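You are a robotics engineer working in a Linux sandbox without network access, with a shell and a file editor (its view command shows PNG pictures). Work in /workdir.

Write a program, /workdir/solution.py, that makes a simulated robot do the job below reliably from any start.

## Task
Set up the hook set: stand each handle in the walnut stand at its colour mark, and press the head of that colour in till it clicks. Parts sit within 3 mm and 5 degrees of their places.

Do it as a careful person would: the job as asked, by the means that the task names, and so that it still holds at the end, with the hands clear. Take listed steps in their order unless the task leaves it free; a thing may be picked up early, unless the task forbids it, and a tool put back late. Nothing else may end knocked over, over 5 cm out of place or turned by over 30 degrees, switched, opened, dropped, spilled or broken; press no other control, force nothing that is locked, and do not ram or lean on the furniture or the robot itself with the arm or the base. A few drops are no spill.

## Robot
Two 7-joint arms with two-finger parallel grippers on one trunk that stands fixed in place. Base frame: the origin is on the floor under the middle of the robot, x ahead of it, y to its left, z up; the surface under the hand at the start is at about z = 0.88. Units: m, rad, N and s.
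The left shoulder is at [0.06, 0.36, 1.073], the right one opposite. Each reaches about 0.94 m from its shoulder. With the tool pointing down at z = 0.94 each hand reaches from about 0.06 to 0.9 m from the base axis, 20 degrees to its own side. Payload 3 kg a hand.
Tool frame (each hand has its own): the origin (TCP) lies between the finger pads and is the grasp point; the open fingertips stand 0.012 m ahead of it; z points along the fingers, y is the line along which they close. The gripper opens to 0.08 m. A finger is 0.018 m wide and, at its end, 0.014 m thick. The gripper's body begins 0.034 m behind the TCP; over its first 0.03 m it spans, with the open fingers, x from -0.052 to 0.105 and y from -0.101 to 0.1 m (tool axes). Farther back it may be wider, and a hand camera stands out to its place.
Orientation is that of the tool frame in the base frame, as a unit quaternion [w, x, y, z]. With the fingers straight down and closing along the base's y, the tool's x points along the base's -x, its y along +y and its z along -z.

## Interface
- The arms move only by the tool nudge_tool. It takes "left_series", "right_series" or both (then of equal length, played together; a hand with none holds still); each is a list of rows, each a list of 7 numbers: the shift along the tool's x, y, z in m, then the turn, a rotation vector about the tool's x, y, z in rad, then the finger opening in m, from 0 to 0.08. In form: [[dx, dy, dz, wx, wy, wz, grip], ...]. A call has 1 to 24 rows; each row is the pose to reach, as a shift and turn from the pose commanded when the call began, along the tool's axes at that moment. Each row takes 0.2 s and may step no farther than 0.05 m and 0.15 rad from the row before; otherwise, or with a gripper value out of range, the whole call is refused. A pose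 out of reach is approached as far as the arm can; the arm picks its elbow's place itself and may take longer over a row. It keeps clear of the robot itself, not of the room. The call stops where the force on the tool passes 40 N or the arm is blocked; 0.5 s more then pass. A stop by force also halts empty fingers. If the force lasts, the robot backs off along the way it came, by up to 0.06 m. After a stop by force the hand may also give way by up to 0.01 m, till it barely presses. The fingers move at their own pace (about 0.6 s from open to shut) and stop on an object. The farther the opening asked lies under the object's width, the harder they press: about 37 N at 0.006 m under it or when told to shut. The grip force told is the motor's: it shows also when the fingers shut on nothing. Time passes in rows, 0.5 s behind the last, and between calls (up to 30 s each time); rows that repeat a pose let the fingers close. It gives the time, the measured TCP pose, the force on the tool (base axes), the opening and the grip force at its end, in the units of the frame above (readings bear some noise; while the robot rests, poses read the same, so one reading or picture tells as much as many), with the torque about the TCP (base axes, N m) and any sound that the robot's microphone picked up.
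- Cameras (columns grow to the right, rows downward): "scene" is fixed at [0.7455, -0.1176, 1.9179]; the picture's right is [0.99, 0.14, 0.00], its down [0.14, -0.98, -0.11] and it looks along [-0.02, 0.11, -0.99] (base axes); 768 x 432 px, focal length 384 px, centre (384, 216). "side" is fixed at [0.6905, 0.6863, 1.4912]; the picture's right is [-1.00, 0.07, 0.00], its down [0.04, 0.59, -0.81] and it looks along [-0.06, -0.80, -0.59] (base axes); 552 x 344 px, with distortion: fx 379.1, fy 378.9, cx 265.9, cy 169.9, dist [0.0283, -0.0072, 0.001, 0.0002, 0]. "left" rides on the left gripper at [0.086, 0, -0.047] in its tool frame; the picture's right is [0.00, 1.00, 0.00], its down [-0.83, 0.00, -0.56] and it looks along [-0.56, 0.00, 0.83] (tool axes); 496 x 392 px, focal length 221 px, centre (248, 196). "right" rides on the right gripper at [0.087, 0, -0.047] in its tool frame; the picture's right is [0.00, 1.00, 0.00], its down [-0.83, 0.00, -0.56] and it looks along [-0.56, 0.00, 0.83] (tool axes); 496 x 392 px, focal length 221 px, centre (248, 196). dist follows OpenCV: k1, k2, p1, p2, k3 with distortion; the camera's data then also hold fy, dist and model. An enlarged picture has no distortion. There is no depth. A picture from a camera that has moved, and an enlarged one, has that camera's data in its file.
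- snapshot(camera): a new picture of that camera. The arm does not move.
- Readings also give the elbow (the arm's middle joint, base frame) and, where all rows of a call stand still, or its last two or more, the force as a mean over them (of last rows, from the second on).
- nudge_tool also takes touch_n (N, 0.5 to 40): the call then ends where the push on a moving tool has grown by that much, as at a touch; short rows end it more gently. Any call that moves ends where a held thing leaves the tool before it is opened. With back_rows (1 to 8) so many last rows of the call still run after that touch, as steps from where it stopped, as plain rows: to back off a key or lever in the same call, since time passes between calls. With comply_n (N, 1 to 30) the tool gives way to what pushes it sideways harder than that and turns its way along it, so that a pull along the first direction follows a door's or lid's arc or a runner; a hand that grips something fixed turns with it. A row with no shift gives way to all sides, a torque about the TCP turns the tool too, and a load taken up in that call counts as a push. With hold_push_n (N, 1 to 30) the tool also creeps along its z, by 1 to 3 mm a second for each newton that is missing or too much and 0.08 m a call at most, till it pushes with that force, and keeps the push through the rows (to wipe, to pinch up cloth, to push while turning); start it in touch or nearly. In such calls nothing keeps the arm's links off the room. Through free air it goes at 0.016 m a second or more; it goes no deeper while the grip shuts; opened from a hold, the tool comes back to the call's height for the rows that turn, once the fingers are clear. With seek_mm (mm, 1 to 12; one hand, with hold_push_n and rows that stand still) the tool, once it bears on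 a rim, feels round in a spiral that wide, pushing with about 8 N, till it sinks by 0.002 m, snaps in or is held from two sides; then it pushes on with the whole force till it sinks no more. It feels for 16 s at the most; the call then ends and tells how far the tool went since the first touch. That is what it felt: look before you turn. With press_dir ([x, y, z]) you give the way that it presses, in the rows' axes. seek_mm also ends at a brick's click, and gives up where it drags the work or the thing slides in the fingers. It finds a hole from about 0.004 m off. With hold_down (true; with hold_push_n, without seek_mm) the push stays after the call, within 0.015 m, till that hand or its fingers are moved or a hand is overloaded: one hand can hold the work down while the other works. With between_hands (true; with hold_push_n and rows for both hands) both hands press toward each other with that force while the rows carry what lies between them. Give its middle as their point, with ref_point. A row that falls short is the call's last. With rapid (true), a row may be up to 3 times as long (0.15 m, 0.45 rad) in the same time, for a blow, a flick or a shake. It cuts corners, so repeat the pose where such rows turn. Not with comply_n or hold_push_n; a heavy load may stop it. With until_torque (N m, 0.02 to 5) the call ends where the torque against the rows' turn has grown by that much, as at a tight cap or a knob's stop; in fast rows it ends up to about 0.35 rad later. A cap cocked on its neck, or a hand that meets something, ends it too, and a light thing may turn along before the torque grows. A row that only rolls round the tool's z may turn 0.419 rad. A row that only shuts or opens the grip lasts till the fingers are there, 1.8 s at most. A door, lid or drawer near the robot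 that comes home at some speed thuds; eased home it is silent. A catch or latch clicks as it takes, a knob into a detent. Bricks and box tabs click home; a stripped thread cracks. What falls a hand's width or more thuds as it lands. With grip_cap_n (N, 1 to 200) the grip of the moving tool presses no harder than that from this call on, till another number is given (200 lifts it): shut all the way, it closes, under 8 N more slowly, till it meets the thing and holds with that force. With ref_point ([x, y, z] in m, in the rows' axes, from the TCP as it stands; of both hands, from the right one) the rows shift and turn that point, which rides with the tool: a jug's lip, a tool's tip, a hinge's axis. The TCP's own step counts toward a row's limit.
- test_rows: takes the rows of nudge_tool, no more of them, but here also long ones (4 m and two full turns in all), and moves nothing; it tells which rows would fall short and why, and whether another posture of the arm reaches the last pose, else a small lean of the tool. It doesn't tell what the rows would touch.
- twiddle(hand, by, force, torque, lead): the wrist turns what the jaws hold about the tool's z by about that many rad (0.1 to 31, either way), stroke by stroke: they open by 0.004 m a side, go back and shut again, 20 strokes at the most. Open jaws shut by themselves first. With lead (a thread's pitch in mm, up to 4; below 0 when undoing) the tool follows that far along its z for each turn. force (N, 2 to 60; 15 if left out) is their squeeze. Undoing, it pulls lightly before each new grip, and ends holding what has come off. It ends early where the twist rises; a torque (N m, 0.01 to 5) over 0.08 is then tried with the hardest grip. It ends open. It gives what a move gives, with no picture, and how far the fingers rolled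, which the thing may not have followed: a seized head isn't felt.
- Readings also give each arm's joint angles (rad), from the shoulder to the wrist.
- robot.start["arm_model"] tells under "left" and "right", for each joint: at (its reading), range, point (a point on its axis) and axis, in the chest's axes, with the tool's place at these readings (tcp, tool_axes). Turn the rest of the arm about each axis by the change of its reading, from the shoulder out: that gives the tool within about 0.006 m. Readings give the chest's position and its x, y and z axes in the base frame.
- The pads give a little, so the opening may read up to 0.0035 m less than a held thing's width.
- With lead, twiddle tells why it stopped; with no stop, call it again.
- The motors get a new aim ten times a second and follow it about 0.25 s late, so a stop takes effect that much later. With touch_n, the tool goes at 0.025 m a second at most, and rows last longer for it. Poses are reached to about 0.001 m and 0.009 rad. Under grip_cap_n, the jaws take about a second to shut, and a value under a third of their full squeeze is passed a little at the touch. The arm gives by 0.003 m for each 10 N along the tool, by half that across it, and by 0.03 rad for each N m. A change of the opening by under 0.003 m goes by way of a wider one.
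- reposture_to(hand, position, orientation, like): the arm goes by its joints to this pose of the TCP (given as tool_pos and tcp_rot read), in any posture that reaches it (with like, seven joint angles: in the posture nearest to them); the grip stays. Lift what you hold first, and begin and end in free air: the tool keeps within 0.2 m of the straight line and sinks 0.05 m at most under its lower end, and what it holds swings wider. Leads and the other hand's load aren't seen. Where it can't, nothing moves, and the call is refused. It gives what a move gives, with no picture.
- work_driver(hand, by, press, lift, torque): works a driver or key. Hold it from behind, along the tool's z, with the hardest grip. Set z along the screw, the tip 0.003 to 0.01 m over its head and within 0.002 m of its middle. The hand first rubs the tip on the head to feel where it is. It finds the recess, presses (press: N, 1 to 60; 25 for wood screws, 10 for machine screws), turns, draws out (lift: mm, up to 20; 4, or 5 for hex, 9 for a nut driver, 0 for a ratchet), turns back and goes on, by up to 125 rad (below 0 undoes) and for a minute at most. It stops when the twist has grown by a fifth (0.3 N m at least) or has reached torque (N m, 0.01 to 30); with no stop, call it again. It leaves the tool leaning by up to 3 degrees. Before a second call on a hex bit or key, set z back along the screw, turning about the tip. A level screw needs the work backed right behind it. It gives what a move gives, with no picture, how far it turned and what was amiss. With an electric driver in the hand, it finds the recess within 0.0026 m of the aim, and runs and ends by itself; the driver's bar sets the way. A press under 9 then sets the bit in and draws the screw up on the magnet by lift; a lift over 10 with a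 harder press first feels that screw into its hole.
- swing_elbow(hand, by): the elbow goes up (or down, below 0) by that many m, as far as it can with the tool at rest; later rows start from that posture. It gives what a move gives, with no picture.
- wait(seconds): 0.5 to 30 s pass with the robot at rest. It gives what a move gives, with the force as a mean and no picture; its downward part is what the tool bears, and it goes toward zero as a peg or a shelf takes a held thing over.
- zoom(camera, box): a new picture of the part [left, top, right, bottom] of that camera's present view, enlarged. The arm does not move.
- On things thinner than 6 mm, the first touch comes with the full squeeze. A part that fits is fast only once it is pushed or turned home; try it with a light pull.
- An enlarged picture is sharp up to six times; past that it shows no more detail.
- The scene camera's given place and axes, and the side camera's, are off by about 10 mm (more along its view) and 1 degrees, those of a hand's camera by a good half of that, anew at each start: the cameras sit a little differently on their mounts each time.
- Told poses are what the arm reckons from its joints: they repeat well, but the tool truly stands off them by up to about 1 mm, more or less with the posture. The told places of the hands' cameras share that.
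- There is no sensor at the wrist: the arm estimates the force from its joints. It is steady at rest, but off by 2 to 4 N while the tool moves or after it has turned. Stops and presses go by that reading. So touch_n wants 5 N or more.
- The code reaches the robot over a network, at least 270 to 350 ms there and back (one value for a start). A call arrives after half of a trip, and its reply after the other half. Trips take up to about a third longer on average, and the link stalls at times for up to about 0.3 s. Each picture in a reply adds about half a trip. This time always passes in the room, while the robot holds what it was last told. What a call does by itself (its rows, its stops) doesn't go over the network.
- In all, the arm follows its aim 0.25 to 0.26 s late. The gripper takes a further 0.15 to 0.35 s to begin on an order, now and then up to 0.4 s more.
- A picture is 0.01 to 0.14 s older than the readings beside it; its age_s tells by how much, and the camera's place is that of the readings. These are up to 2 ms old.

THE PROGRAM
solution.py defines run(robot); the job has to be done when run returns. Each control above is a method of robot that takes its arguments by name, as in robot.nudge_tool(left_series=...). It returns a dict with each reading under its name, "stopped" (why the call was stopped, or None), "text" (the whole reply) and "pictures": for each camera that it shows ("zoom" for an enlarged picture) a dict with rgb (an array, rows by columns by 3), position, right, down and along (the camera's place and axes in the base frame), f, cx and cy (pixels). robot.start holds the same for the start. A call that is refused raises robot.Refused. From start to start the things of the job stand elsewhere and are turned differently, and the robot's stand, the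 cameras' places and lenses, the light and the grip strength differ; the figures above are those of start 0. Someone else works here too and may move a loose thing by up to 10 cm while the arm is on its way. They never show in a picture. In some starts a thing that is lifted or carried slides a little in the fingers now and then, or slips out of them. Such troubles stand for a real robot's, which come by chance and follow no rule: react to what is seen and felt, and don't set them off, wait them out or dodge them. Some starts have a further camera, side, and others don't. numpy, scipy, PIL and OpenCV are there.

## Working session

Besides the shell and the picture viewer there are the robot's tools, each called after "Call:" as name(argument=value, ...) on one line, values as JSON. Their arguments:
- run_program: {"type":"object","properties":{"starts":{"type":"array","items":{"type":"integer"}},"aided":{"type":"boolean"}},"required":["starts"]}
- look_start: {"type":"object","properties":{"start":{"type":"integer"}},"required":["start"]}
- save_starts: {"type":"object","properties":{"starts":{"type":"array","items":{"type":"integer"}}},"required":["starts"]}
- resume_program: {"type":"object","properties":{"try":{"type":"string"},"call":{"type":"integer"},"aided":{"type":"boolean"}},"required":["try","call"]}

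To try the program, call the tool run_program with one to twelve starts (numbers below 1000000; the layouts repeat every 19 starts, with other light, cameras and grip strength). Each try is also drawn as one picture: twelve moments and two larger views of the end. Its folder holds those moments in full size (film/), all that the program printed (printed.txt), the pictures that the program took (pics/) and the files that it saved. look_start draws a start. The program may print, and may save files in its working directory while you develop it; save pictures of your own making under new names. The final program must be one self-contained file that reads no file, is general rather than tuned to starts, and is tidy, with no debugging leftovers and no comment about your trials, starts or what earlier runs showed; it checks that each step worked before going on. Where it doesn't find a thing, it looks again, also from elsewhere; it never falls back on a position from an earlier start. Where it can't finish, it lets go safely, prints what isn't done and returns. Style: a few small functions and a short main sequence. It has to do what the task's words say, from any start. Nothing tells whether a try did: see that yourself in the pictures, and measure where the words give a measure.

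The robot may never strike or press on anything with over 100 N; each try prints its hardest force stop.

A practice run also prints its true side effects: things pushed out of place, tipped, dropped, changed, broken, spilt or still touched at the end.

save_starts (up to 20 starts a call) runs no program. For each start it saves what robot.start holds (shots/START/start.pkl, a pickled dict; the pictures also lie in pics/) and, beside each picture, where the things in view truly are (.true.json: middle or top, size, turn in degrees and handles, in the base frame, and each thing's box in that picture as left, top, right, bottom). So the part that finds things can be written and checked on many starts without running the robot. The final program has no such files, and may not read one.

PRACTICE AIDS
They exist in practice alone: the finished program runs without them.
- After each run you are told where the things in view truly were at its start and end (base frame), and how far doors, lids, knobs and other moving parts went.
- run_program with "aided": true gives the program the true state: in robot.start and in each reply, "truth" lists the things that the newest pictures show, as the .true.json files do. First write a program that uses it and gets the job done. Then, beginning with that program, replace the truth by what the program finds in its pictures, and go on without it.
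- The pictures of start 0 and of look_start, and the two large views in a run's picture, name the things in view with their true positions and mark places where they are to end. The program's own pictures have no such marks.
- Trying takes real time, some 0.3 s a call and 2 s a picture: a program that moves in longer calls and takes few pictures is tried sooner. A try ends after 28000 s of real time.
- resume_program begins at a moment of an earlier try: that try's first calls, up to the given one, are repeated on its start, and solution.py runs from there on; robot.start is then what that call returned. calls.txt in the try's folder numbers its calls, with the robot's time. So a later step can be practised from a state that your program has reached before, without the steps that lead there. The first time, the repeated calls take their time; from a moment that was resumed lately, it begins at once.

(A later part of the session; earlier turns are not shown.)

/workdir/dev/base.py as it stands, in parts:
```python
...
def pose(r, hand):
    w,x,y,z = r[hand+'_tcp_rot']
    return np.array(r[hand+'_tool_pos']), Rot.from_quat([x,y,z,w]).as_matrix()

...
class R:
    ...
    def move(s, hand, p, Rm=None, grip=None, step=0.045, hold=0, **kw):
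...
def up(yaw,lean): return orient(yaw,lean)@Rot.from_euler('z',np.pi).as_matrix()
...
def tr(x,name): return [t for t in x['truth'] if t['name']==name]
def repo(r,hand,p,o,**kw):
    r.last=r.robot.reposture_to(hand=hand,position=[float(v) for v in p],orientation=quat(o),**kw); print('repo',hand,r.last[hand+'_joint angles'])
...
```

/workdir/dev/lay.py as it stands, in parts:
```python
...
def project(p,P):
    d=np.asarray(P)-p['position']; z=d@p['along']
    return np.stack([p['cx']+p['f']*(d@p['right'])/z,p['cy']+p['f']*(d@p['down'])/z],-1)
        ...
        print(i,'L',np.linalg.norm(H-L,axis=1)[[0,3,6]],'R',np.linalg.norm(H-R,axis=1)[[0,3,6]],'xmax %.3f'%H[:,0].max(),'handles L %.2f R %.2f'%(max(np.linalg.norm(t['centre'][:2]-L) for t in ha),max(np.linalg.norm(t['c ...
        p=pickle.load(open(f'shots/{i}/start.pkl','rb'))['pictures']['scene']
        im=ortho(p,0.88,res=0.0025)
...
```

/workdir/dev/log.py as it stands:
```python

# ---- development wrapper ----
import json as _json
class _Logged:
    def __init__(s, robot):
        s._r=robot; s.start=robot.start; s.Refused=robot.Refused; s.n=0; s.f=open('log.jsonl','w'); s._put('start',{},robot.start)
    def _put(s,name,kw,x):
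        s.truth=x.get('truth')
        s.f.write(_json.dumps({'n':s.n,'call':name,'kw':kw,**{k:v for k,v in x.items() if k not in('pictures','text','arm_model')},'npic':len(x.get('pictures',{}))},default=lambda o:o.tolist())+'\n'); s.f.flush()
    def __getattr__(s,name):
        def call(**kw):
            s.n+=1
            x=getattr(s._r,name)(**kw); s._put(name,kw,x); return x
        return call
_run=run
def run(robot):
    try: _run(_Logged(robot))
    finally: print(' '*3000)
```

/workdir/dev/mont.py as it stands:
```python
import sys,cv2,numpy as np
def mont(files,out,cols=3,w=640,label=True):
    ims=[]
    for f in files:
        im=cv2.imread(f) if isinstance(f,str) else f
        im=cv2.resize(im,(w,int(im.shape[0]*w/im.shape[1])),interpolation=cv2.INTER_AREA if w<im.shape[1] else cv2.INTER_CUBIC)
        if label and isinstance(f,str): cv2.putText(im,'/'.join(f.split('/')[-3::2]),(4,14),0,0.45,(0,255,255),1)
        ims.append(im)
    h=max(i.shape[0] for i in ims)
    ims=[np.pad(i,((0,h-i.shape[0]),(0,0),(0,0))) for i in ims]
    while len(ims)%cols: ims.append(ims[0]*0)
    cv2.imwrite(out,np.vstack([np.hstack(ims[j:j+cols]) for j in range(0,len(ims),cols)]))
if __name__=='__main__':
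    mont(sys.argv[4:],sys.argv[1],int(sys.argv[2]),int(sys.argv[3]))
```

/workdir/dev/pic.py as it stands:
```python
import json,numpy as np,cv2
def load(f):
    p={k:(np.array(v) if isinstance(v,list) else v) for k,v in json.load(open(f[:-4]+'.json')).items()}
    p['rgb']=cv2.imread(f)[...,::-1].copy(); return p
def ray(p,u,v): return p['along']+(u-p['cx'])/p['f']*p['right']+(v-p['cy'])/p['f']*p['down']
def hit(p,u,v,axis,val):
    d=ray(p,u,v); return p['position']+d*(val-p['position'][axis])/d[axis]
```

View /tmp/a.png

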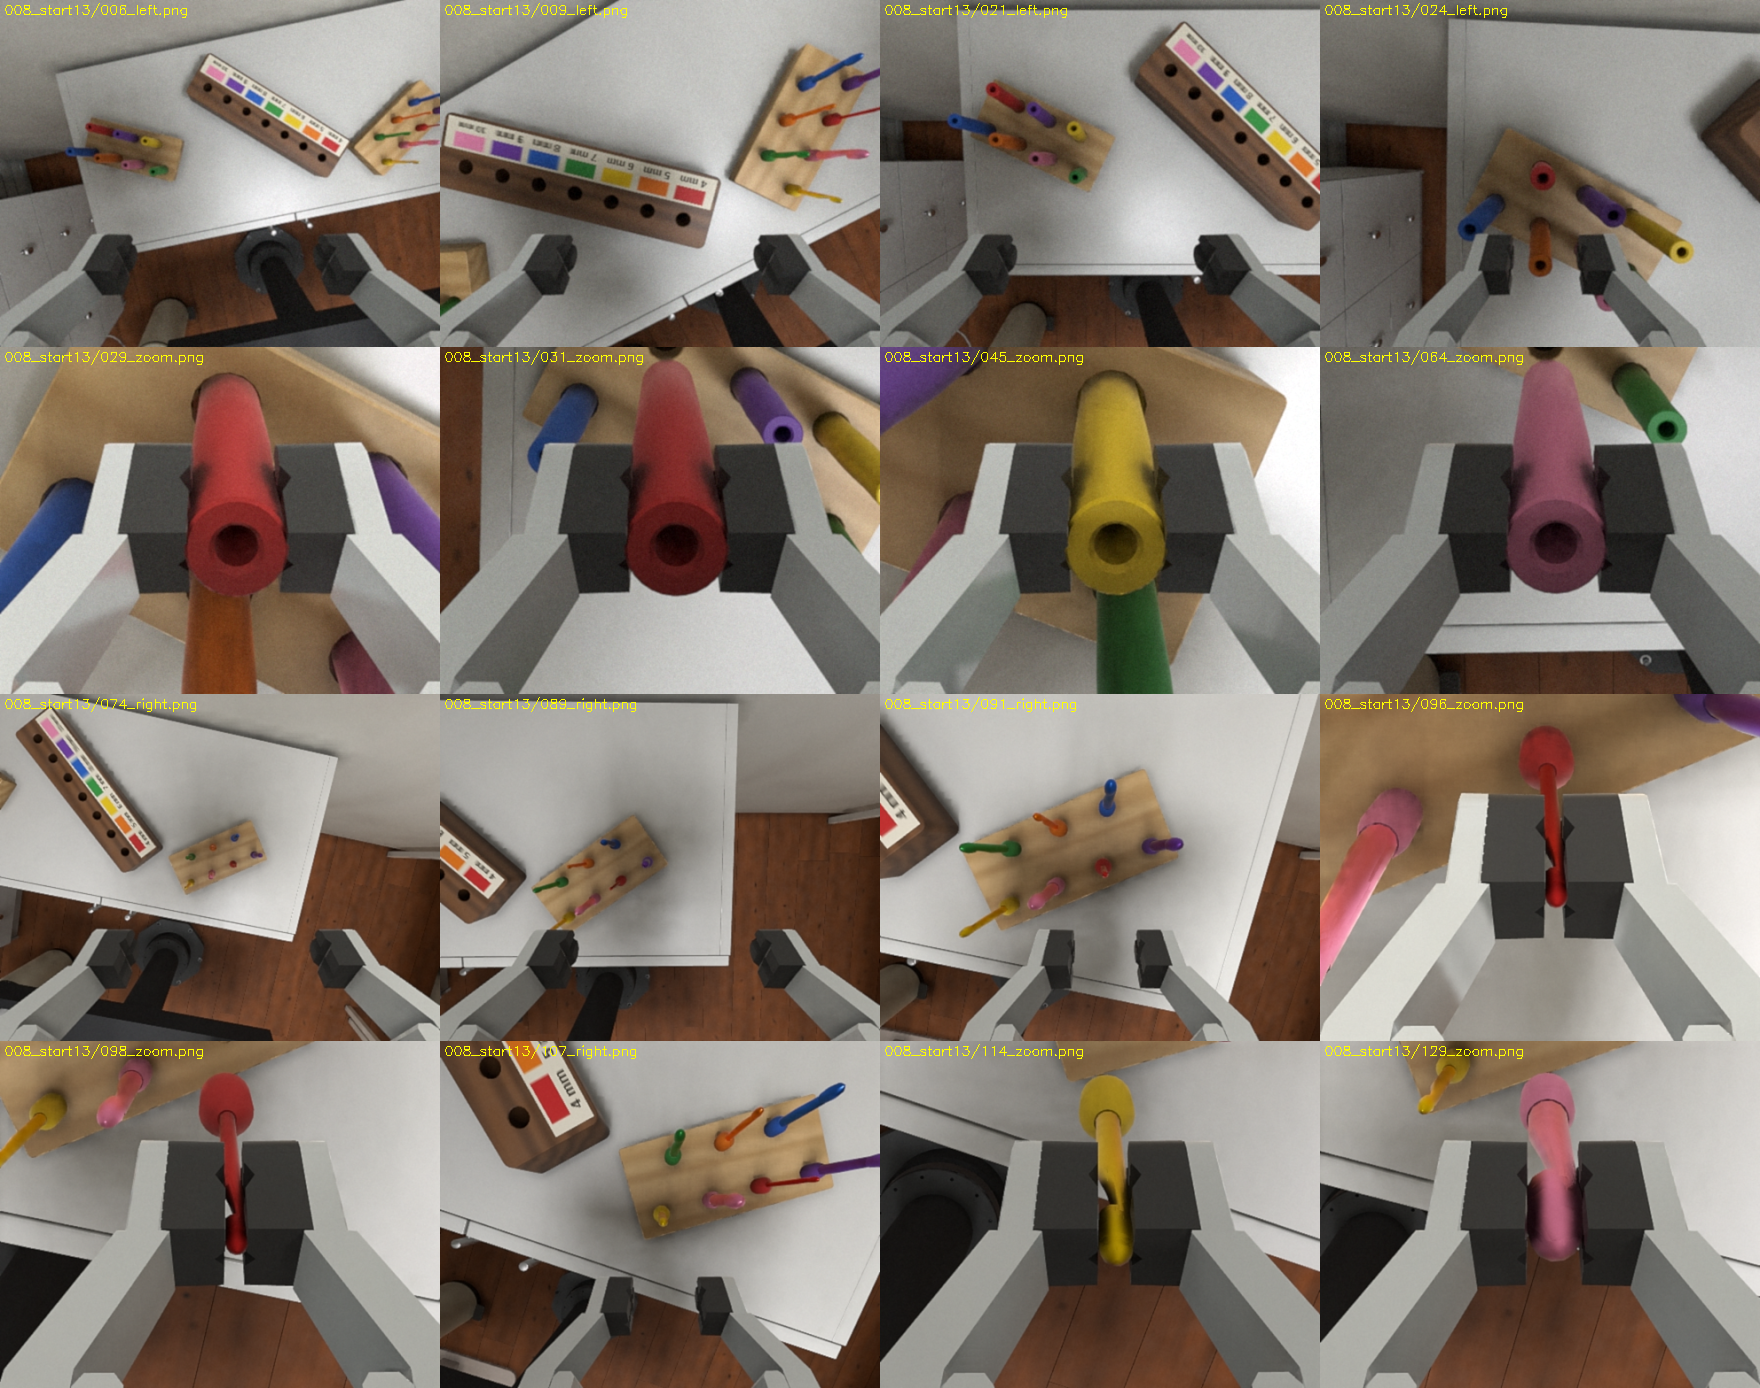

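```bash
cd /workdir && cat dev/base.py > solution.py; cat >> solution.py <<'EOF'
def run(robot):
    r=R(robot); L=np.radians(30)
    for h,s in (('right',-1),('left',1)):
        repo(r,h,[0.68,0.40*s,1.2],up(0,L),like=[0,0.2,0,1.8,0,0.7,-3.1])
    def state(tag,name,k):
        x=robot.snapshot(camera='scene'); y=robot.snapshot(camera='side'); t=tr(y,'walnut hook stand') or tr(x,'walnut hook stand')
        p=pose(r.last,'left' if name=='hook handle' else 'right')[0]
        q=min(tr(x,name)+tr(y,name),key=lambda t:np.linalg.norm(t['centre']-p))
        print('   STATE',tag,[(a['centre'],a['yaw'],a['tilt']) for a in t+[q]]); return t[0]
    def hole(t,k):
        a=np.radians(t['yaw']); u=np.array([np.cos(a),np.sin(a),0]); v=np.array([-u[1],u[0],0])
        return np.array(t['centre'])+(k-3)*0.044*u+0.014*v,u,v
    def frame(c,s,z):
        yaw=np.arctan2(c[1]-0.36*s,c[0]-0.06); f=np.array([np.cos(yaw),np.sin(yaw),0])
        return np.array([c[0],c[1],z])-0.0015*f,up(yaw,L)
    def pick(h,s,c,z):
        g,o=frame(c,s,z)
        r.move(h,g+[0,0,0.12],o,grip=0.028,hold=2);r.move(h,g+[0,0,0.035],o,hold=2); r.move(h,g,o,step=0.01,hold=2); r.move(h,g,o,grip=0); r.move(h,g+[0,0,0.12],o,step=0.02,hold=2)
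    extra=lambda:print('   TEXT',[l for l in r.last['text'].split('\n') if not l.startswith(('left_','right_','chest','time')) and 'joints allow' not in l])
    h='left'
    for k,moves in ((0,[(0,-.02),(0,-.02),(0,.04),(-.02,0),(-.02,0),(.04,0)]),(3,[(0,-.02),(0,-.02),(0,.02)])):
        pick(h,1,tr(robot.start,'hook handle')[k]['centre'],0.970)
        c,u,v=hole(state('picked','hook handle',k),k); g,o=frame(c,1,1.008)
        r.move(h,g+[0,0,.08],o,hold=2); r.move(h,g+[0,0,.004],o,hold=2)
        c,u,v=hole(state('over','hook handle',k),k); g,o=frame(c,1,1.008)
        r.move(h,g+[0,0,.004],o,hold=2)
        r.move(h,g-[0,0,.05],o,step=0.004,touch_n=8)
        if pose(r.last,h)[0][2]>1.0:
            r.move(h,None,o,hold=2,hold_push_n=10,seek_mm=4,press_dir=list(map(float,o.T@[0,0,-1]))); extra()
        state('seated','hook handle',k)
        p=pose(r.last,h)[0]+[0,0,0.003]; r.move(h,p,o)
        for a,b in moves:
            p=p+a*u+b*v; r.move(h,p,o,step=0.005); print('   torque',r.last[h+'_wrist_torque']); state(f'drag {a} {b}','hook handle',k)
        r.move(h,None,o,grip=0.024); r.move(h,p+[0,0,.12],o); t=state('released','hook handle',k)
    r.move(h,[0.68,0.40,1.2],up(0,L))
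    h='right'
    pick(h,-1,tr(robot.start,'hook head')[3]['centre'],0.966)
    x=robot.snapshot(camera='scene'); q=min(tr(x,'hook handle'),key=lambda a:np.linalg.norm(a['centre']-hole(t,3)[0])); print(q)
    g,o=frame(q['centre'],-1,q['foot_top_z'][1]+0.075)
    r.move(h,g+[0,0,.04],o,hold=2); r.move(h,g+[0,0,.004],o,hold=2); r.move(h,g+[0,0,.003],o,hold=2)
    from_side=robot.start['pictures']['side']; d=np.array(q['centre'])+[0,0,.06]-from_side['position']; uu,vv=[from_side[c]+from_side['f']*(d@from_side[a])/(d@from_side['along']) for c,a in (('cx','right'),('cy','down'))]
    robot.zoom(camera='side',box=[uu-40,vv-28,uu+40,vv+28])
    for dz in range(14):
        r.last=robot.nudge_tool(right_series=[[*map(float,o.T@[0,0,-0.0025]),0,0,0,0]]*2); print(dz,r.last['right_tool_pos'],r.last['right_wrist_force'],r.last['stopped']); extra()
        if r.last['stopped']: break
    state('pressed','hook head',3)
    r.move(h,None,o,grip=0.024); r.move(h,g+[0,0,.08],o); state('released','hook head',3)
    robot.zoom(camera='side',box=[uu-40,vv-28,uu+40,vv+28])
EOF
cat dev/log.py >> solution.py
```

```text
(no output)
```

Call:
run_program(starts=[0], aided=true)

```text
start 0: the program ran to its end; ended at 141 s after 101 calls; force stops 0; side effects: none; picture: runs/009_start0/film.png
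truly, at the start (base frame, m): walnut hook stand middle [0.792, -0.062, 0.902], turned -62.0 degrees; hook handle middle [0.707, 0.315, 0.932], turned -57.0 degrees; hook handle middle [0.68, 0.268, 0.932], turned -57.0 degrees; hook handle middle [0.76, 0.234, 0.932], turned -57.0 degrees; hook handle middle [0.733, 0.188, 0.932], turned -57.0 degrees; hook handle middle [0.654, 0.308, 0.932], turned -57.0 degrees; hook handle middle [0.734, 0.274, 0.932], turned -57.0 degrees; hook handle middle [0.707, 0.228, 0.932], turned -57.0 degrees; hook head middle [0.786, -0.371, 0.933], turned -89.0 degrees; hook head middle [0.834, -0.346, 0.933], turned -89.0 degrees; hook head middle [0.785, -0.275, 0.933], turned -89.0 degrees; hook head middle [0.833, -0.298, 0.933], turned -89.0 degrees; hook head middle [0.834, -0.394, 0.933], turned -89.0 degrees; hook head middle [0.787, -0.419, 0.933], turned -89.0 degrees; hook head middle [0.785, -0.323, 0.933], turned -89.0 degrees; handle block middle [0.714, 0.261, 0.895], turned -57.0 degrees
truly, at the end (base frame, m): walnut hook stand middle [0.765, -0.069, 0.902], turned -61.0 degrees; hook handle middle [0.714, 0.054, 0.938], turned -78.0 degrees; hook handle middle [0.68, 0.268, 0.932], turned -57.0 degrees; hook handle middle [0.76, 0.234, 0.932], turned -57.0 degrees; hook handle middle [0.778, -0.062, 0.938], turned -75.0 degrees; hook handle middle [0.654, 0.308, 0.932], turned -57.0 degrees; hook handle middle [0.734, 0.274, 0.932], turned -57.0 degrees; hook handle middle [0.707, 0.228, 0.932], turned -57.0 degrees; hook head middle [0.786, -0.371, 0.933], turned -89.0 degrees; hook head middle [0.834, -0.346, 0.933], turned -89.0 degrees; hook head middle [0.785, -0.275, 0.933], turned -89.0 degrees;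 hook head middle [0.778, -0.062, 1.013], turned -72.0 degrees; hook head middle [0.834, -0.394, 0.933], turned -89.0 degrees; hook head middle [0.787, -0.419, 0.933], turned -89.0 degrees; hook head middle [0.785, -0.323, 0.933], turned -89.0 degrees; handle block middle [0.714, 0.261, 0.895], turned -57.0 degrees
```

```bash
cd /workdir && D=$(ls -d runs/*|tail -1); grep -v '^ *$' $D/printed.txt | grep -v 'TEXT \[\]' | sed -E 's/ pics \[\]//; s/stop None//; s/\] \[[ 0-9.-]+\] F/] F/' | grep -B2 -E "STATE (seated|drag|pressed|rel)|TEXT|^[0-9]|name" | grep -v '^--' | cut -c1-230
```

```text
left t 29.0 at [0.7408 0.0615 1.0125] err [-0.2 -0.2  0.5] F [0.9, 1.3, -0.5] gap 0.0143 36.9 
left t 32.1 at [0.7403 0.0616 0.9766] err [-0.7 -0.1 18.6] F [-1.2, -0.3, 1.4] gap 0.0143 36.7 stop stopped in row 11 (left hand): the force on the tool changed by as much as was asked; the commanded pose now lies on the row's lin
   STATE seated [([0.792, -0.062, 0.902], -62.0, 0), ([0.742, 0.061, 0.938], -77.0, 0)]
left t 36.0 at [0.7241 0.0535 0.9798] err [1.5 1.3 0.2] F [2.2, 1.9, 0.3] gap 0.0143 37.1 
   torque [0.38, -0.07, 0.18]
   STATE drag 0 -0.02 [([0.784, -0.066, 0.902], -58.0, 0), ([0.726, 0.053, 0.941], -76.0, 1)]
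left t 39.1 at [0.7048 0.0423 0.9801] err [-0.2 -0.5  0.5] F [1.8, 2.4, -0.4] gap 0.0143 37.2 
   torque [0.16, -0.12, 0.0]
   STATE drag 0 -0.02 [([0.774, -0.073, 0.902], -54.0, 0), ([0.706, 0.041, 0.941], -77.0, 1)]
left t 42.9 at [0.7385 0.0596 0.9781] err [-1.8 -2.  -1.5] F [-2.3, -3.8, -0.6] gap 0.0143 36.8 
   torque [0.01, 0.02, 0.14]
   STATE drag 0 0.04 [([0.79, -0.064, 0.902], -61.0, 0), ([0.739, 0.059, 0.939], -77.0, 1)]
left t 45.9 at [0.7325 0.0775 0.9813] err [ 1.6 -1.8  1.7] F [2.2, -6.6, 0.4] gap 0.0143 37.5 
   torque [-0.1, -0.09, 0.03]
   STATE drag -0.02 0 [([0.786, -0.049, 0.902], -62.0, 0), ([0.736, 0.075, 0.943], -78.0, 3)]
left t 48.8 at [0.7217 0.0975 0.9803] err [0.2 0.6 0.7] F [3.1, -7.2, 1.8] gap 0.0143 37.7 
   torque [0.19, -0.12, 0.1]
   STATE drag -0.02 0 [([0.778, -0.029, 0.902], -62.0, 0), ([0.726, 0.095, 0.942], -79.0, 4)]
left t 52.6 at [0.7393 0.0678 0.9771] err [-1.   6.2 -2.5] F [-2.4, 5.5, 0.8] gap 0.0143 36.8 
   torque [0.39, 0.14, 0.18]
   STATE drag 0.04 0 [([0.789, -0.054, 0.902], -63.0, 0), ([0.74, 0.068, 0.938], -81.0, 2)]
left t 55.6 at [0.7391 0.0639 0.977 ] err [-0.2 -3.9 -0.1] F [0.1, 0.4, 0.3] gap 0.0241 0.0 
left t 57.1 at [0.7403 0.0613 1.0992] err [ 0.  -0.3 -0.4] F [0.5, 0.5, -1.1] gap 0.0241 0.1 
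   STATE released [([0.789, -0.055, 0.902], -63.0, 0), ([0.741, 0.069, 0.938], -82.0, 0)]
left t 75.8 at [ 0.8004 -0.0483  1.0122] err [ 0.2 -0.4  0.2] F [-0.1, -1.0, 0.5] gap 0.0143 36.7 
left t 79.2 at [ 0.7997 -0.0476  0.976 ] err [-0.5  0.3 18. ] F [0.2, -1.0, 0.2] gap 0.0143 36.7 stop stopped in row 12 (left hand): the force on the tool changed by as much as was asked; the commanded pose now lies on the row's l
   STATE seated [([0.789, -0.055, 0.902], -63.0, 0), ([0.801, -0.049, 0.938], -71.0, 0)]
left t 83.2 at [ 0.7837 -0.0548  0.9797] err [1.8 1.9 0.7] F [5.7, 1.3, 0.1] gap 0.0143 37.1 
   torque [0.16, -0.25, 0.02]
   STATE drag 0 -0.02 [([0.774, -0.062, 0.902], -65.0, 0), ([0.786, -0.056, 0.942], -71.0, 1)]
left t 86.2 at [ 0.763  -0.0664  0.9784] err [-1.1 -0.6 -0.6] F [2.4, 1.1, -0.8] gap 0.0143 37.1 
   torque [0.25, -0.01, 0.05]
   STATE drag 0 -0.02 [([0.753, -0.074, 0.902], -60.0, 0), ([0.765, -0.067, 0.94], -71.0, 0)]
left t 89.3 at [ 0.7787 -0.0608  0.9794] err [-3.2 -4.1  0.4] F [-5.4, -2.6, 1.1] gap 0.0143 37.4 
   torque [-0.15, 0.21, -0.08]
   STATE drag 0 0.02 [([0.765, -0.069, 0.902], -61.0, 0), ([0.779, -0.062, 0.941], -72.0, 2)]
left t 92.4 at [ 0.7809 -0.0583  0.9796] err [2.2 2.5 0.2] F [-0.1, -0.5, 0.8] gap 0.0244 0.0 
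left t 94.0 at [ 0.7817 -0.0565  1.0979] err [-0.2  0.2 -1.1] F [-0.1, -0.1, -0.2] gap 0.0244 0.0 
   STATE released [([0.765, -0.069, 0.902], -61.0, 0), ([0.777, -0.063, 0.938], -74.0, 0)]
right t 105.7 at [ 0.8317 -0.2983  0.9658] err [ 0.2 -0.2 -0.2] F [-0.3, 2.4, -4.4] gap 0.0062 37.1 
right t 108.4 at [ 0.8311 -0.2979  1.0863] err [-0.4  0.2  0.3] F [-1.2, 3.2, -5.0] gap 0.0059 36.7 
{'name': 'hook handle', 'centre': [0.777, -0.063, 0.938], 'size': [0.017, 0.017, 0.092], 'yaw': -74.0, 'tilt': 0, 'foot_top_z': [0.892, 0.984]}
right t 113.0 at [ 0.7758 -0.0638  1.0635] err [ 0.2 -0.2  0.5] F [-1.6, 3.8, -3.2] gap 0.0059 36.3 
right t 114.5 at [ 0.7759 -0.0637  1.0623] err [ 0.3 -0.1  0.3] F [-1.5, 2.8, -3.5] gap 0.0059 37.2 
0 [0.7757, -0.0638, 1.0599] [-1.7, 2.5, -4.2] None
1 [0.776, -0.0637, 1.0567] [-1.9, 2.7, -3.7] None
2 [0.7759, -0.0637, 1.0558] [-1.2, 3.0, -2.3] None
3 [0.7755, -0.0638, 1.0542] [-1.1, 3.3, 0.0] None
4 [0.7754, -0.064, 1.0517] [-0.2, 2.8, 1.3] None
5 [0.7753, -0.0637, 1.051] [-0.5, 2.5, 3.1] None
6 [0.7753, -0.0635, 1.0502] [-0.9, 2.6, 5.7] None
7 [0.7753, -0.0635, 1.0464] [-1.0, 2.8, 4.2] None
   TEXT ['heard: snap']
8 [0.7753, -0.0634, 1.0458] [-1.0, 2.7, 6.4] None
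9 [0.7753, -0.0633, 1.0457] [-1.2, 2.8, 10.1] None
10 [0.7754, -0.0632, 1.0456] [-1.3, 2.6, 12.5] None
11 [0.7757, -0.063, 1.0456] [-1.4, 2.5, 16.7] None
12 [0.7763, -0.0625, 1.0454] [-1.9, 2.6, 19.0] None
13 [0.7766, -0.063, 1.0453] [-2.0, 2.5, 21.7] None
   STATE pressed [([0.765, -0.069, 0.902], -61.0, 0), ([0.778, -0.062, 1.013], -72.0, 0)]
right t 137.3 at [ 0.7758 -0.0631  1.0264] err [ -0.8  -0.1 -18.9] F [-1.0, 4.5, -4.3] gap 0.0241 0.0 
right t 138.9 at [ 0.7759 -0.0634  1.139 ] err [0.3 0.2 0. ] F [-0.9, 3.4, -5.6] gap 0.0241 0.2 
   STATE released [([0.765, -0.069, 0.902], -61.0, 0), ([0.778, -0.062, 1.013], -72.0, 0)]
```

```bash
cd /workdir && cat > /tmp/t.py <<'EOF'
import sys; sys.path.insert(0,'/workdir/dev')
from pic import *; from lay import project
def side(f,c,z0,z1):
    p=load(f); d=np.array([*c,0])-p['position']*[1,1,0]; d/=np.linalg.norm(d); u=np.cross(d,[0,0,1])
    Z,A=np.meshgrid(np.arange(z1,z0,-.000125),np.arange(-.016,.016,.000125),indexing='ij')
    uv=project(p,np.array([*c,0])+A[...,None]*u+Z[...,None]*[0,0,1]).astype(np.float32)-.5
    im=cv2.remap(p['rgb'][...,::-1].copy(),uv[...,0],uv[...,1],cv2.INTER_CUBIC)
    for k in range(0,im.shape[0],40): im[k,::4]=255; cv2.putText(im,'%d'%round(z1*1000-k/8),(0,k),0,.35,(255,255,255))
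    im[::4,::40]=255
    return im[:720,:256]
a='runs/002_start0/pics/010_zoom.png'; b='runs/002_start0/pics/006_zoom.png'
cv2.imwrite('/tmp/a.png',np.hstack([side(a,c,.895,.986) for c in ([.785,-.323],[.786,-.371],[.834,-.346],[.833,-.298])]+[side(b,c,.895,.986) for c in ([.733,.188],[.68,.268])]))
EOF
python3 /tmp/t.py; D=runs/009_start0; python3 dev/mont.py /tmp/b.png 2 552 $D/pics/*zoom.png
```

```text
(no output)
```

View /tmp/a.png

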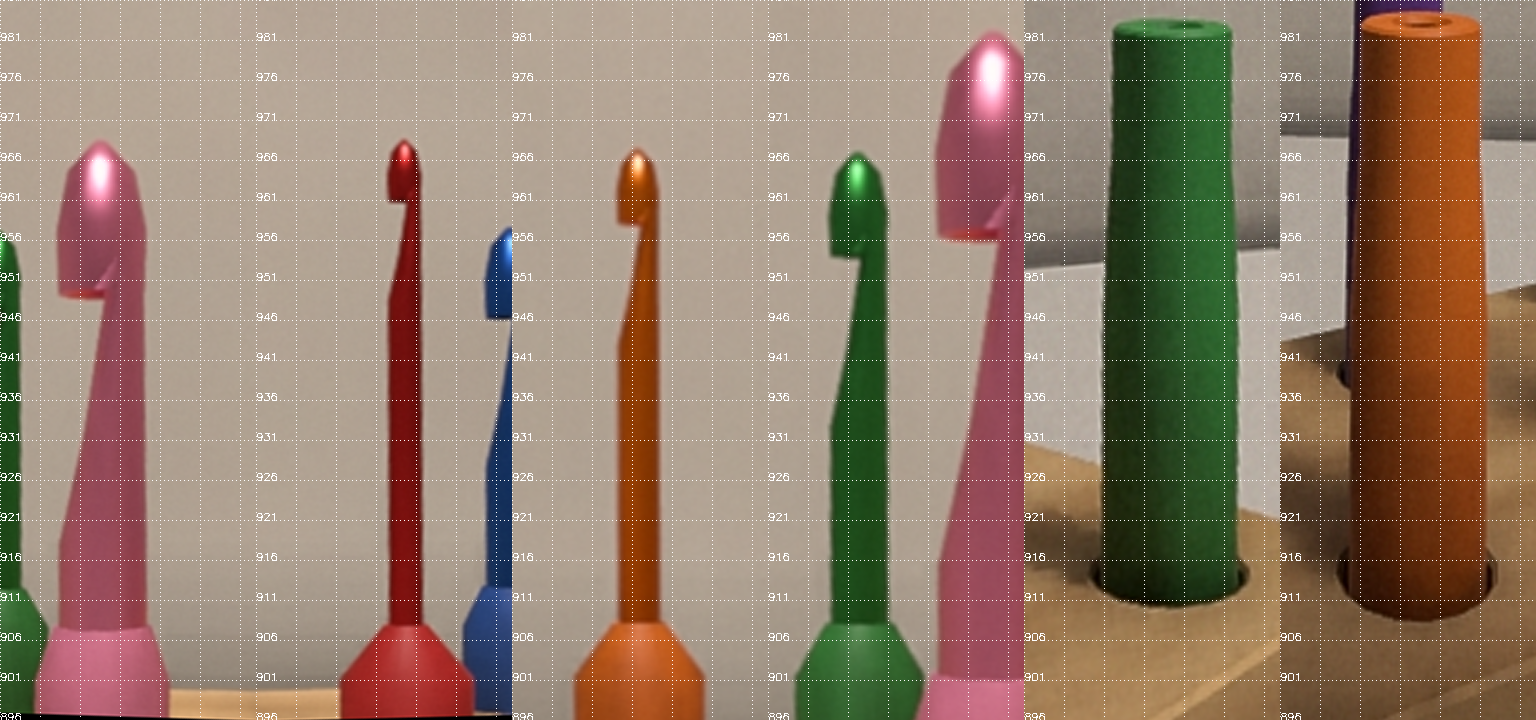

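View /tmp/b.png

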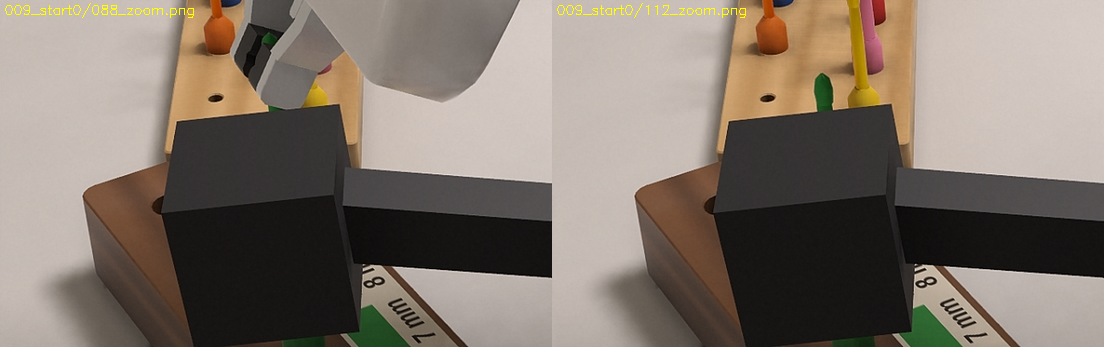

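```bash
cd /workdir && cat > dev/data.py <<'EOF'
import json,glob,numpy as np
from pic import load
def shots(run):
    L=[json.loads(l) for l in open(f'{run}/log.jsonl')]
    fs=[f for f in sorted(glob.glob(f'{run}/pics/*.png'),key=lambda f:int(f.split('/')[-1].split('_')[0])) if '/000_' not in f]
    out=[];last=L[0]
    for e in L[1:]:
        if 'left_tool_pos' in e: last=e
        if e['npic']: out.append(dict(file=fs[len(out)],call=e['call'],kw=e['kw'],read=last,truth=e.get('truth'),n=e['n']))
    return out
EOF
cat > /tmp/t.py <<'EOF'
import sys; sys.path.insert(0,'/workdir/dev')
from pic import *; from lay import *; from data import *
np.set_printoptions(precision=2,suppress=True,linewidth=200)
import pickle
from scipy.cluster.vq import kmeans2
P=np.array([(1,.25,.25),(1,.5,.17),(1,.84,.15),(.42,1,.45),(.3,.53,1),(.72,.43,1),(1,.55,.7),(1,1,1),(1,.79,.5),(1,.7,.48)])
S=[];W=[]
def one(rgb):
    x=cv2.GaussianBlur(rgb,(0,0),.7).astype(np.float32); mx=x.max(2); sat=1-x.min(2)/(mx+1)
    m=(sat<.3)&(mx>np.percentile(mx,60))&(mx<250); w=np.median(x[m],0); W.append([*(w/w.mean()),w.mean()]); return x/(w/w.mean())
import matplotlib
EOF
python3 -c "import matplotlib" 2>&1 | tail -1
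cat > /tmp/t.py <<'EOF'
import sys; sys.path.insert(0,'/workdir/dev')
from pic import *; from lay import *; from data import *
np.set_printoptions(precision=2,suppress=True,linewidth=200)
import pickle
W=[]
def one(p):
    x=cv2.GaussianBlur(p['rgb'],(0,0),.7).astype(np.float32); mx=x.max(2); sat=1-x.min(2)/(mx+1)
    m=(sat<.3)&(mx>np.percentile(mx,60))&(mx<250); w=np.median(x[m],0); W.append([*(w/w.mean()),w.mean()]); x=x/(w/w.mean())
    hsv=cv2.cvtColor(x,cv2.COLOR_RGB2HSV)
    g=np.linalg.norm(cv2.morphologyEx(x,cv2.MORPH_GRADIENT,np.ones((3,3))),axis=2)
    v,u=np.mgrid[:x.shape[0],:x.shape[1]]; d=ray(p,u[...,None],v[...,None]); Q=p['position']+d*(0.9-p['position'][2])/d[...,2:]
    ok=(g<30)&(mx>35); tab=(Q[...,0]>.67)&(abs(Q[...,1])<.38)
    H=lambda m:np.histogram2d(hsv[...,1][m],(hsv[...,0][m]+60)%360,bins=(100,360),range=((0,1),(0,360)))[0]
    return np.stack([H(ok&tab),H(ok&~tab)])
A=sum(one(pickle.load(open(f'shots/{i}/start.pkl','rb'))['pictures'][c]) for i in range(19) for c in ('left','right','scene'))
print(np.min(W,0),np.max(W,0)); W=[]
B=sum(one(load(s['file'])) for r in glob.glob('runs/008*') for s in shots(r))
print(np.min(W,0),np.max(W,0))
ims=[]
for X in (A[0],B[0],A[1]):
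    im=cv2.applyColorMap(np.clip(np.log1p(X)*32,0,255).astype(np.uint8),cv2.COLORMAP_INFERNO); im=cv2.resize(im,None,fx=4,fy=2.5,interpolation=0)
    for h in range(0,360,15): im[::3,h*4]=128; cv2.putText(im,str((h-60)%360),(h*4,10),0,.35,(255,255,255))
    im[::25,::3]=128; ims.append(im)
cv2.imwrite('/tmp/a.png',np.vstack(ims))
EOF
python3 /tmp/t.py
```

```text
ModuleNotFoundError: No module named 'matplotlib'
[  0.97   0.99   0.86 144.33] [  1.12   1.03   1.01 213.  ]
[  0.99   1.     0.86 142.67] [  1.12   1.03   0.99 228.  ]
```

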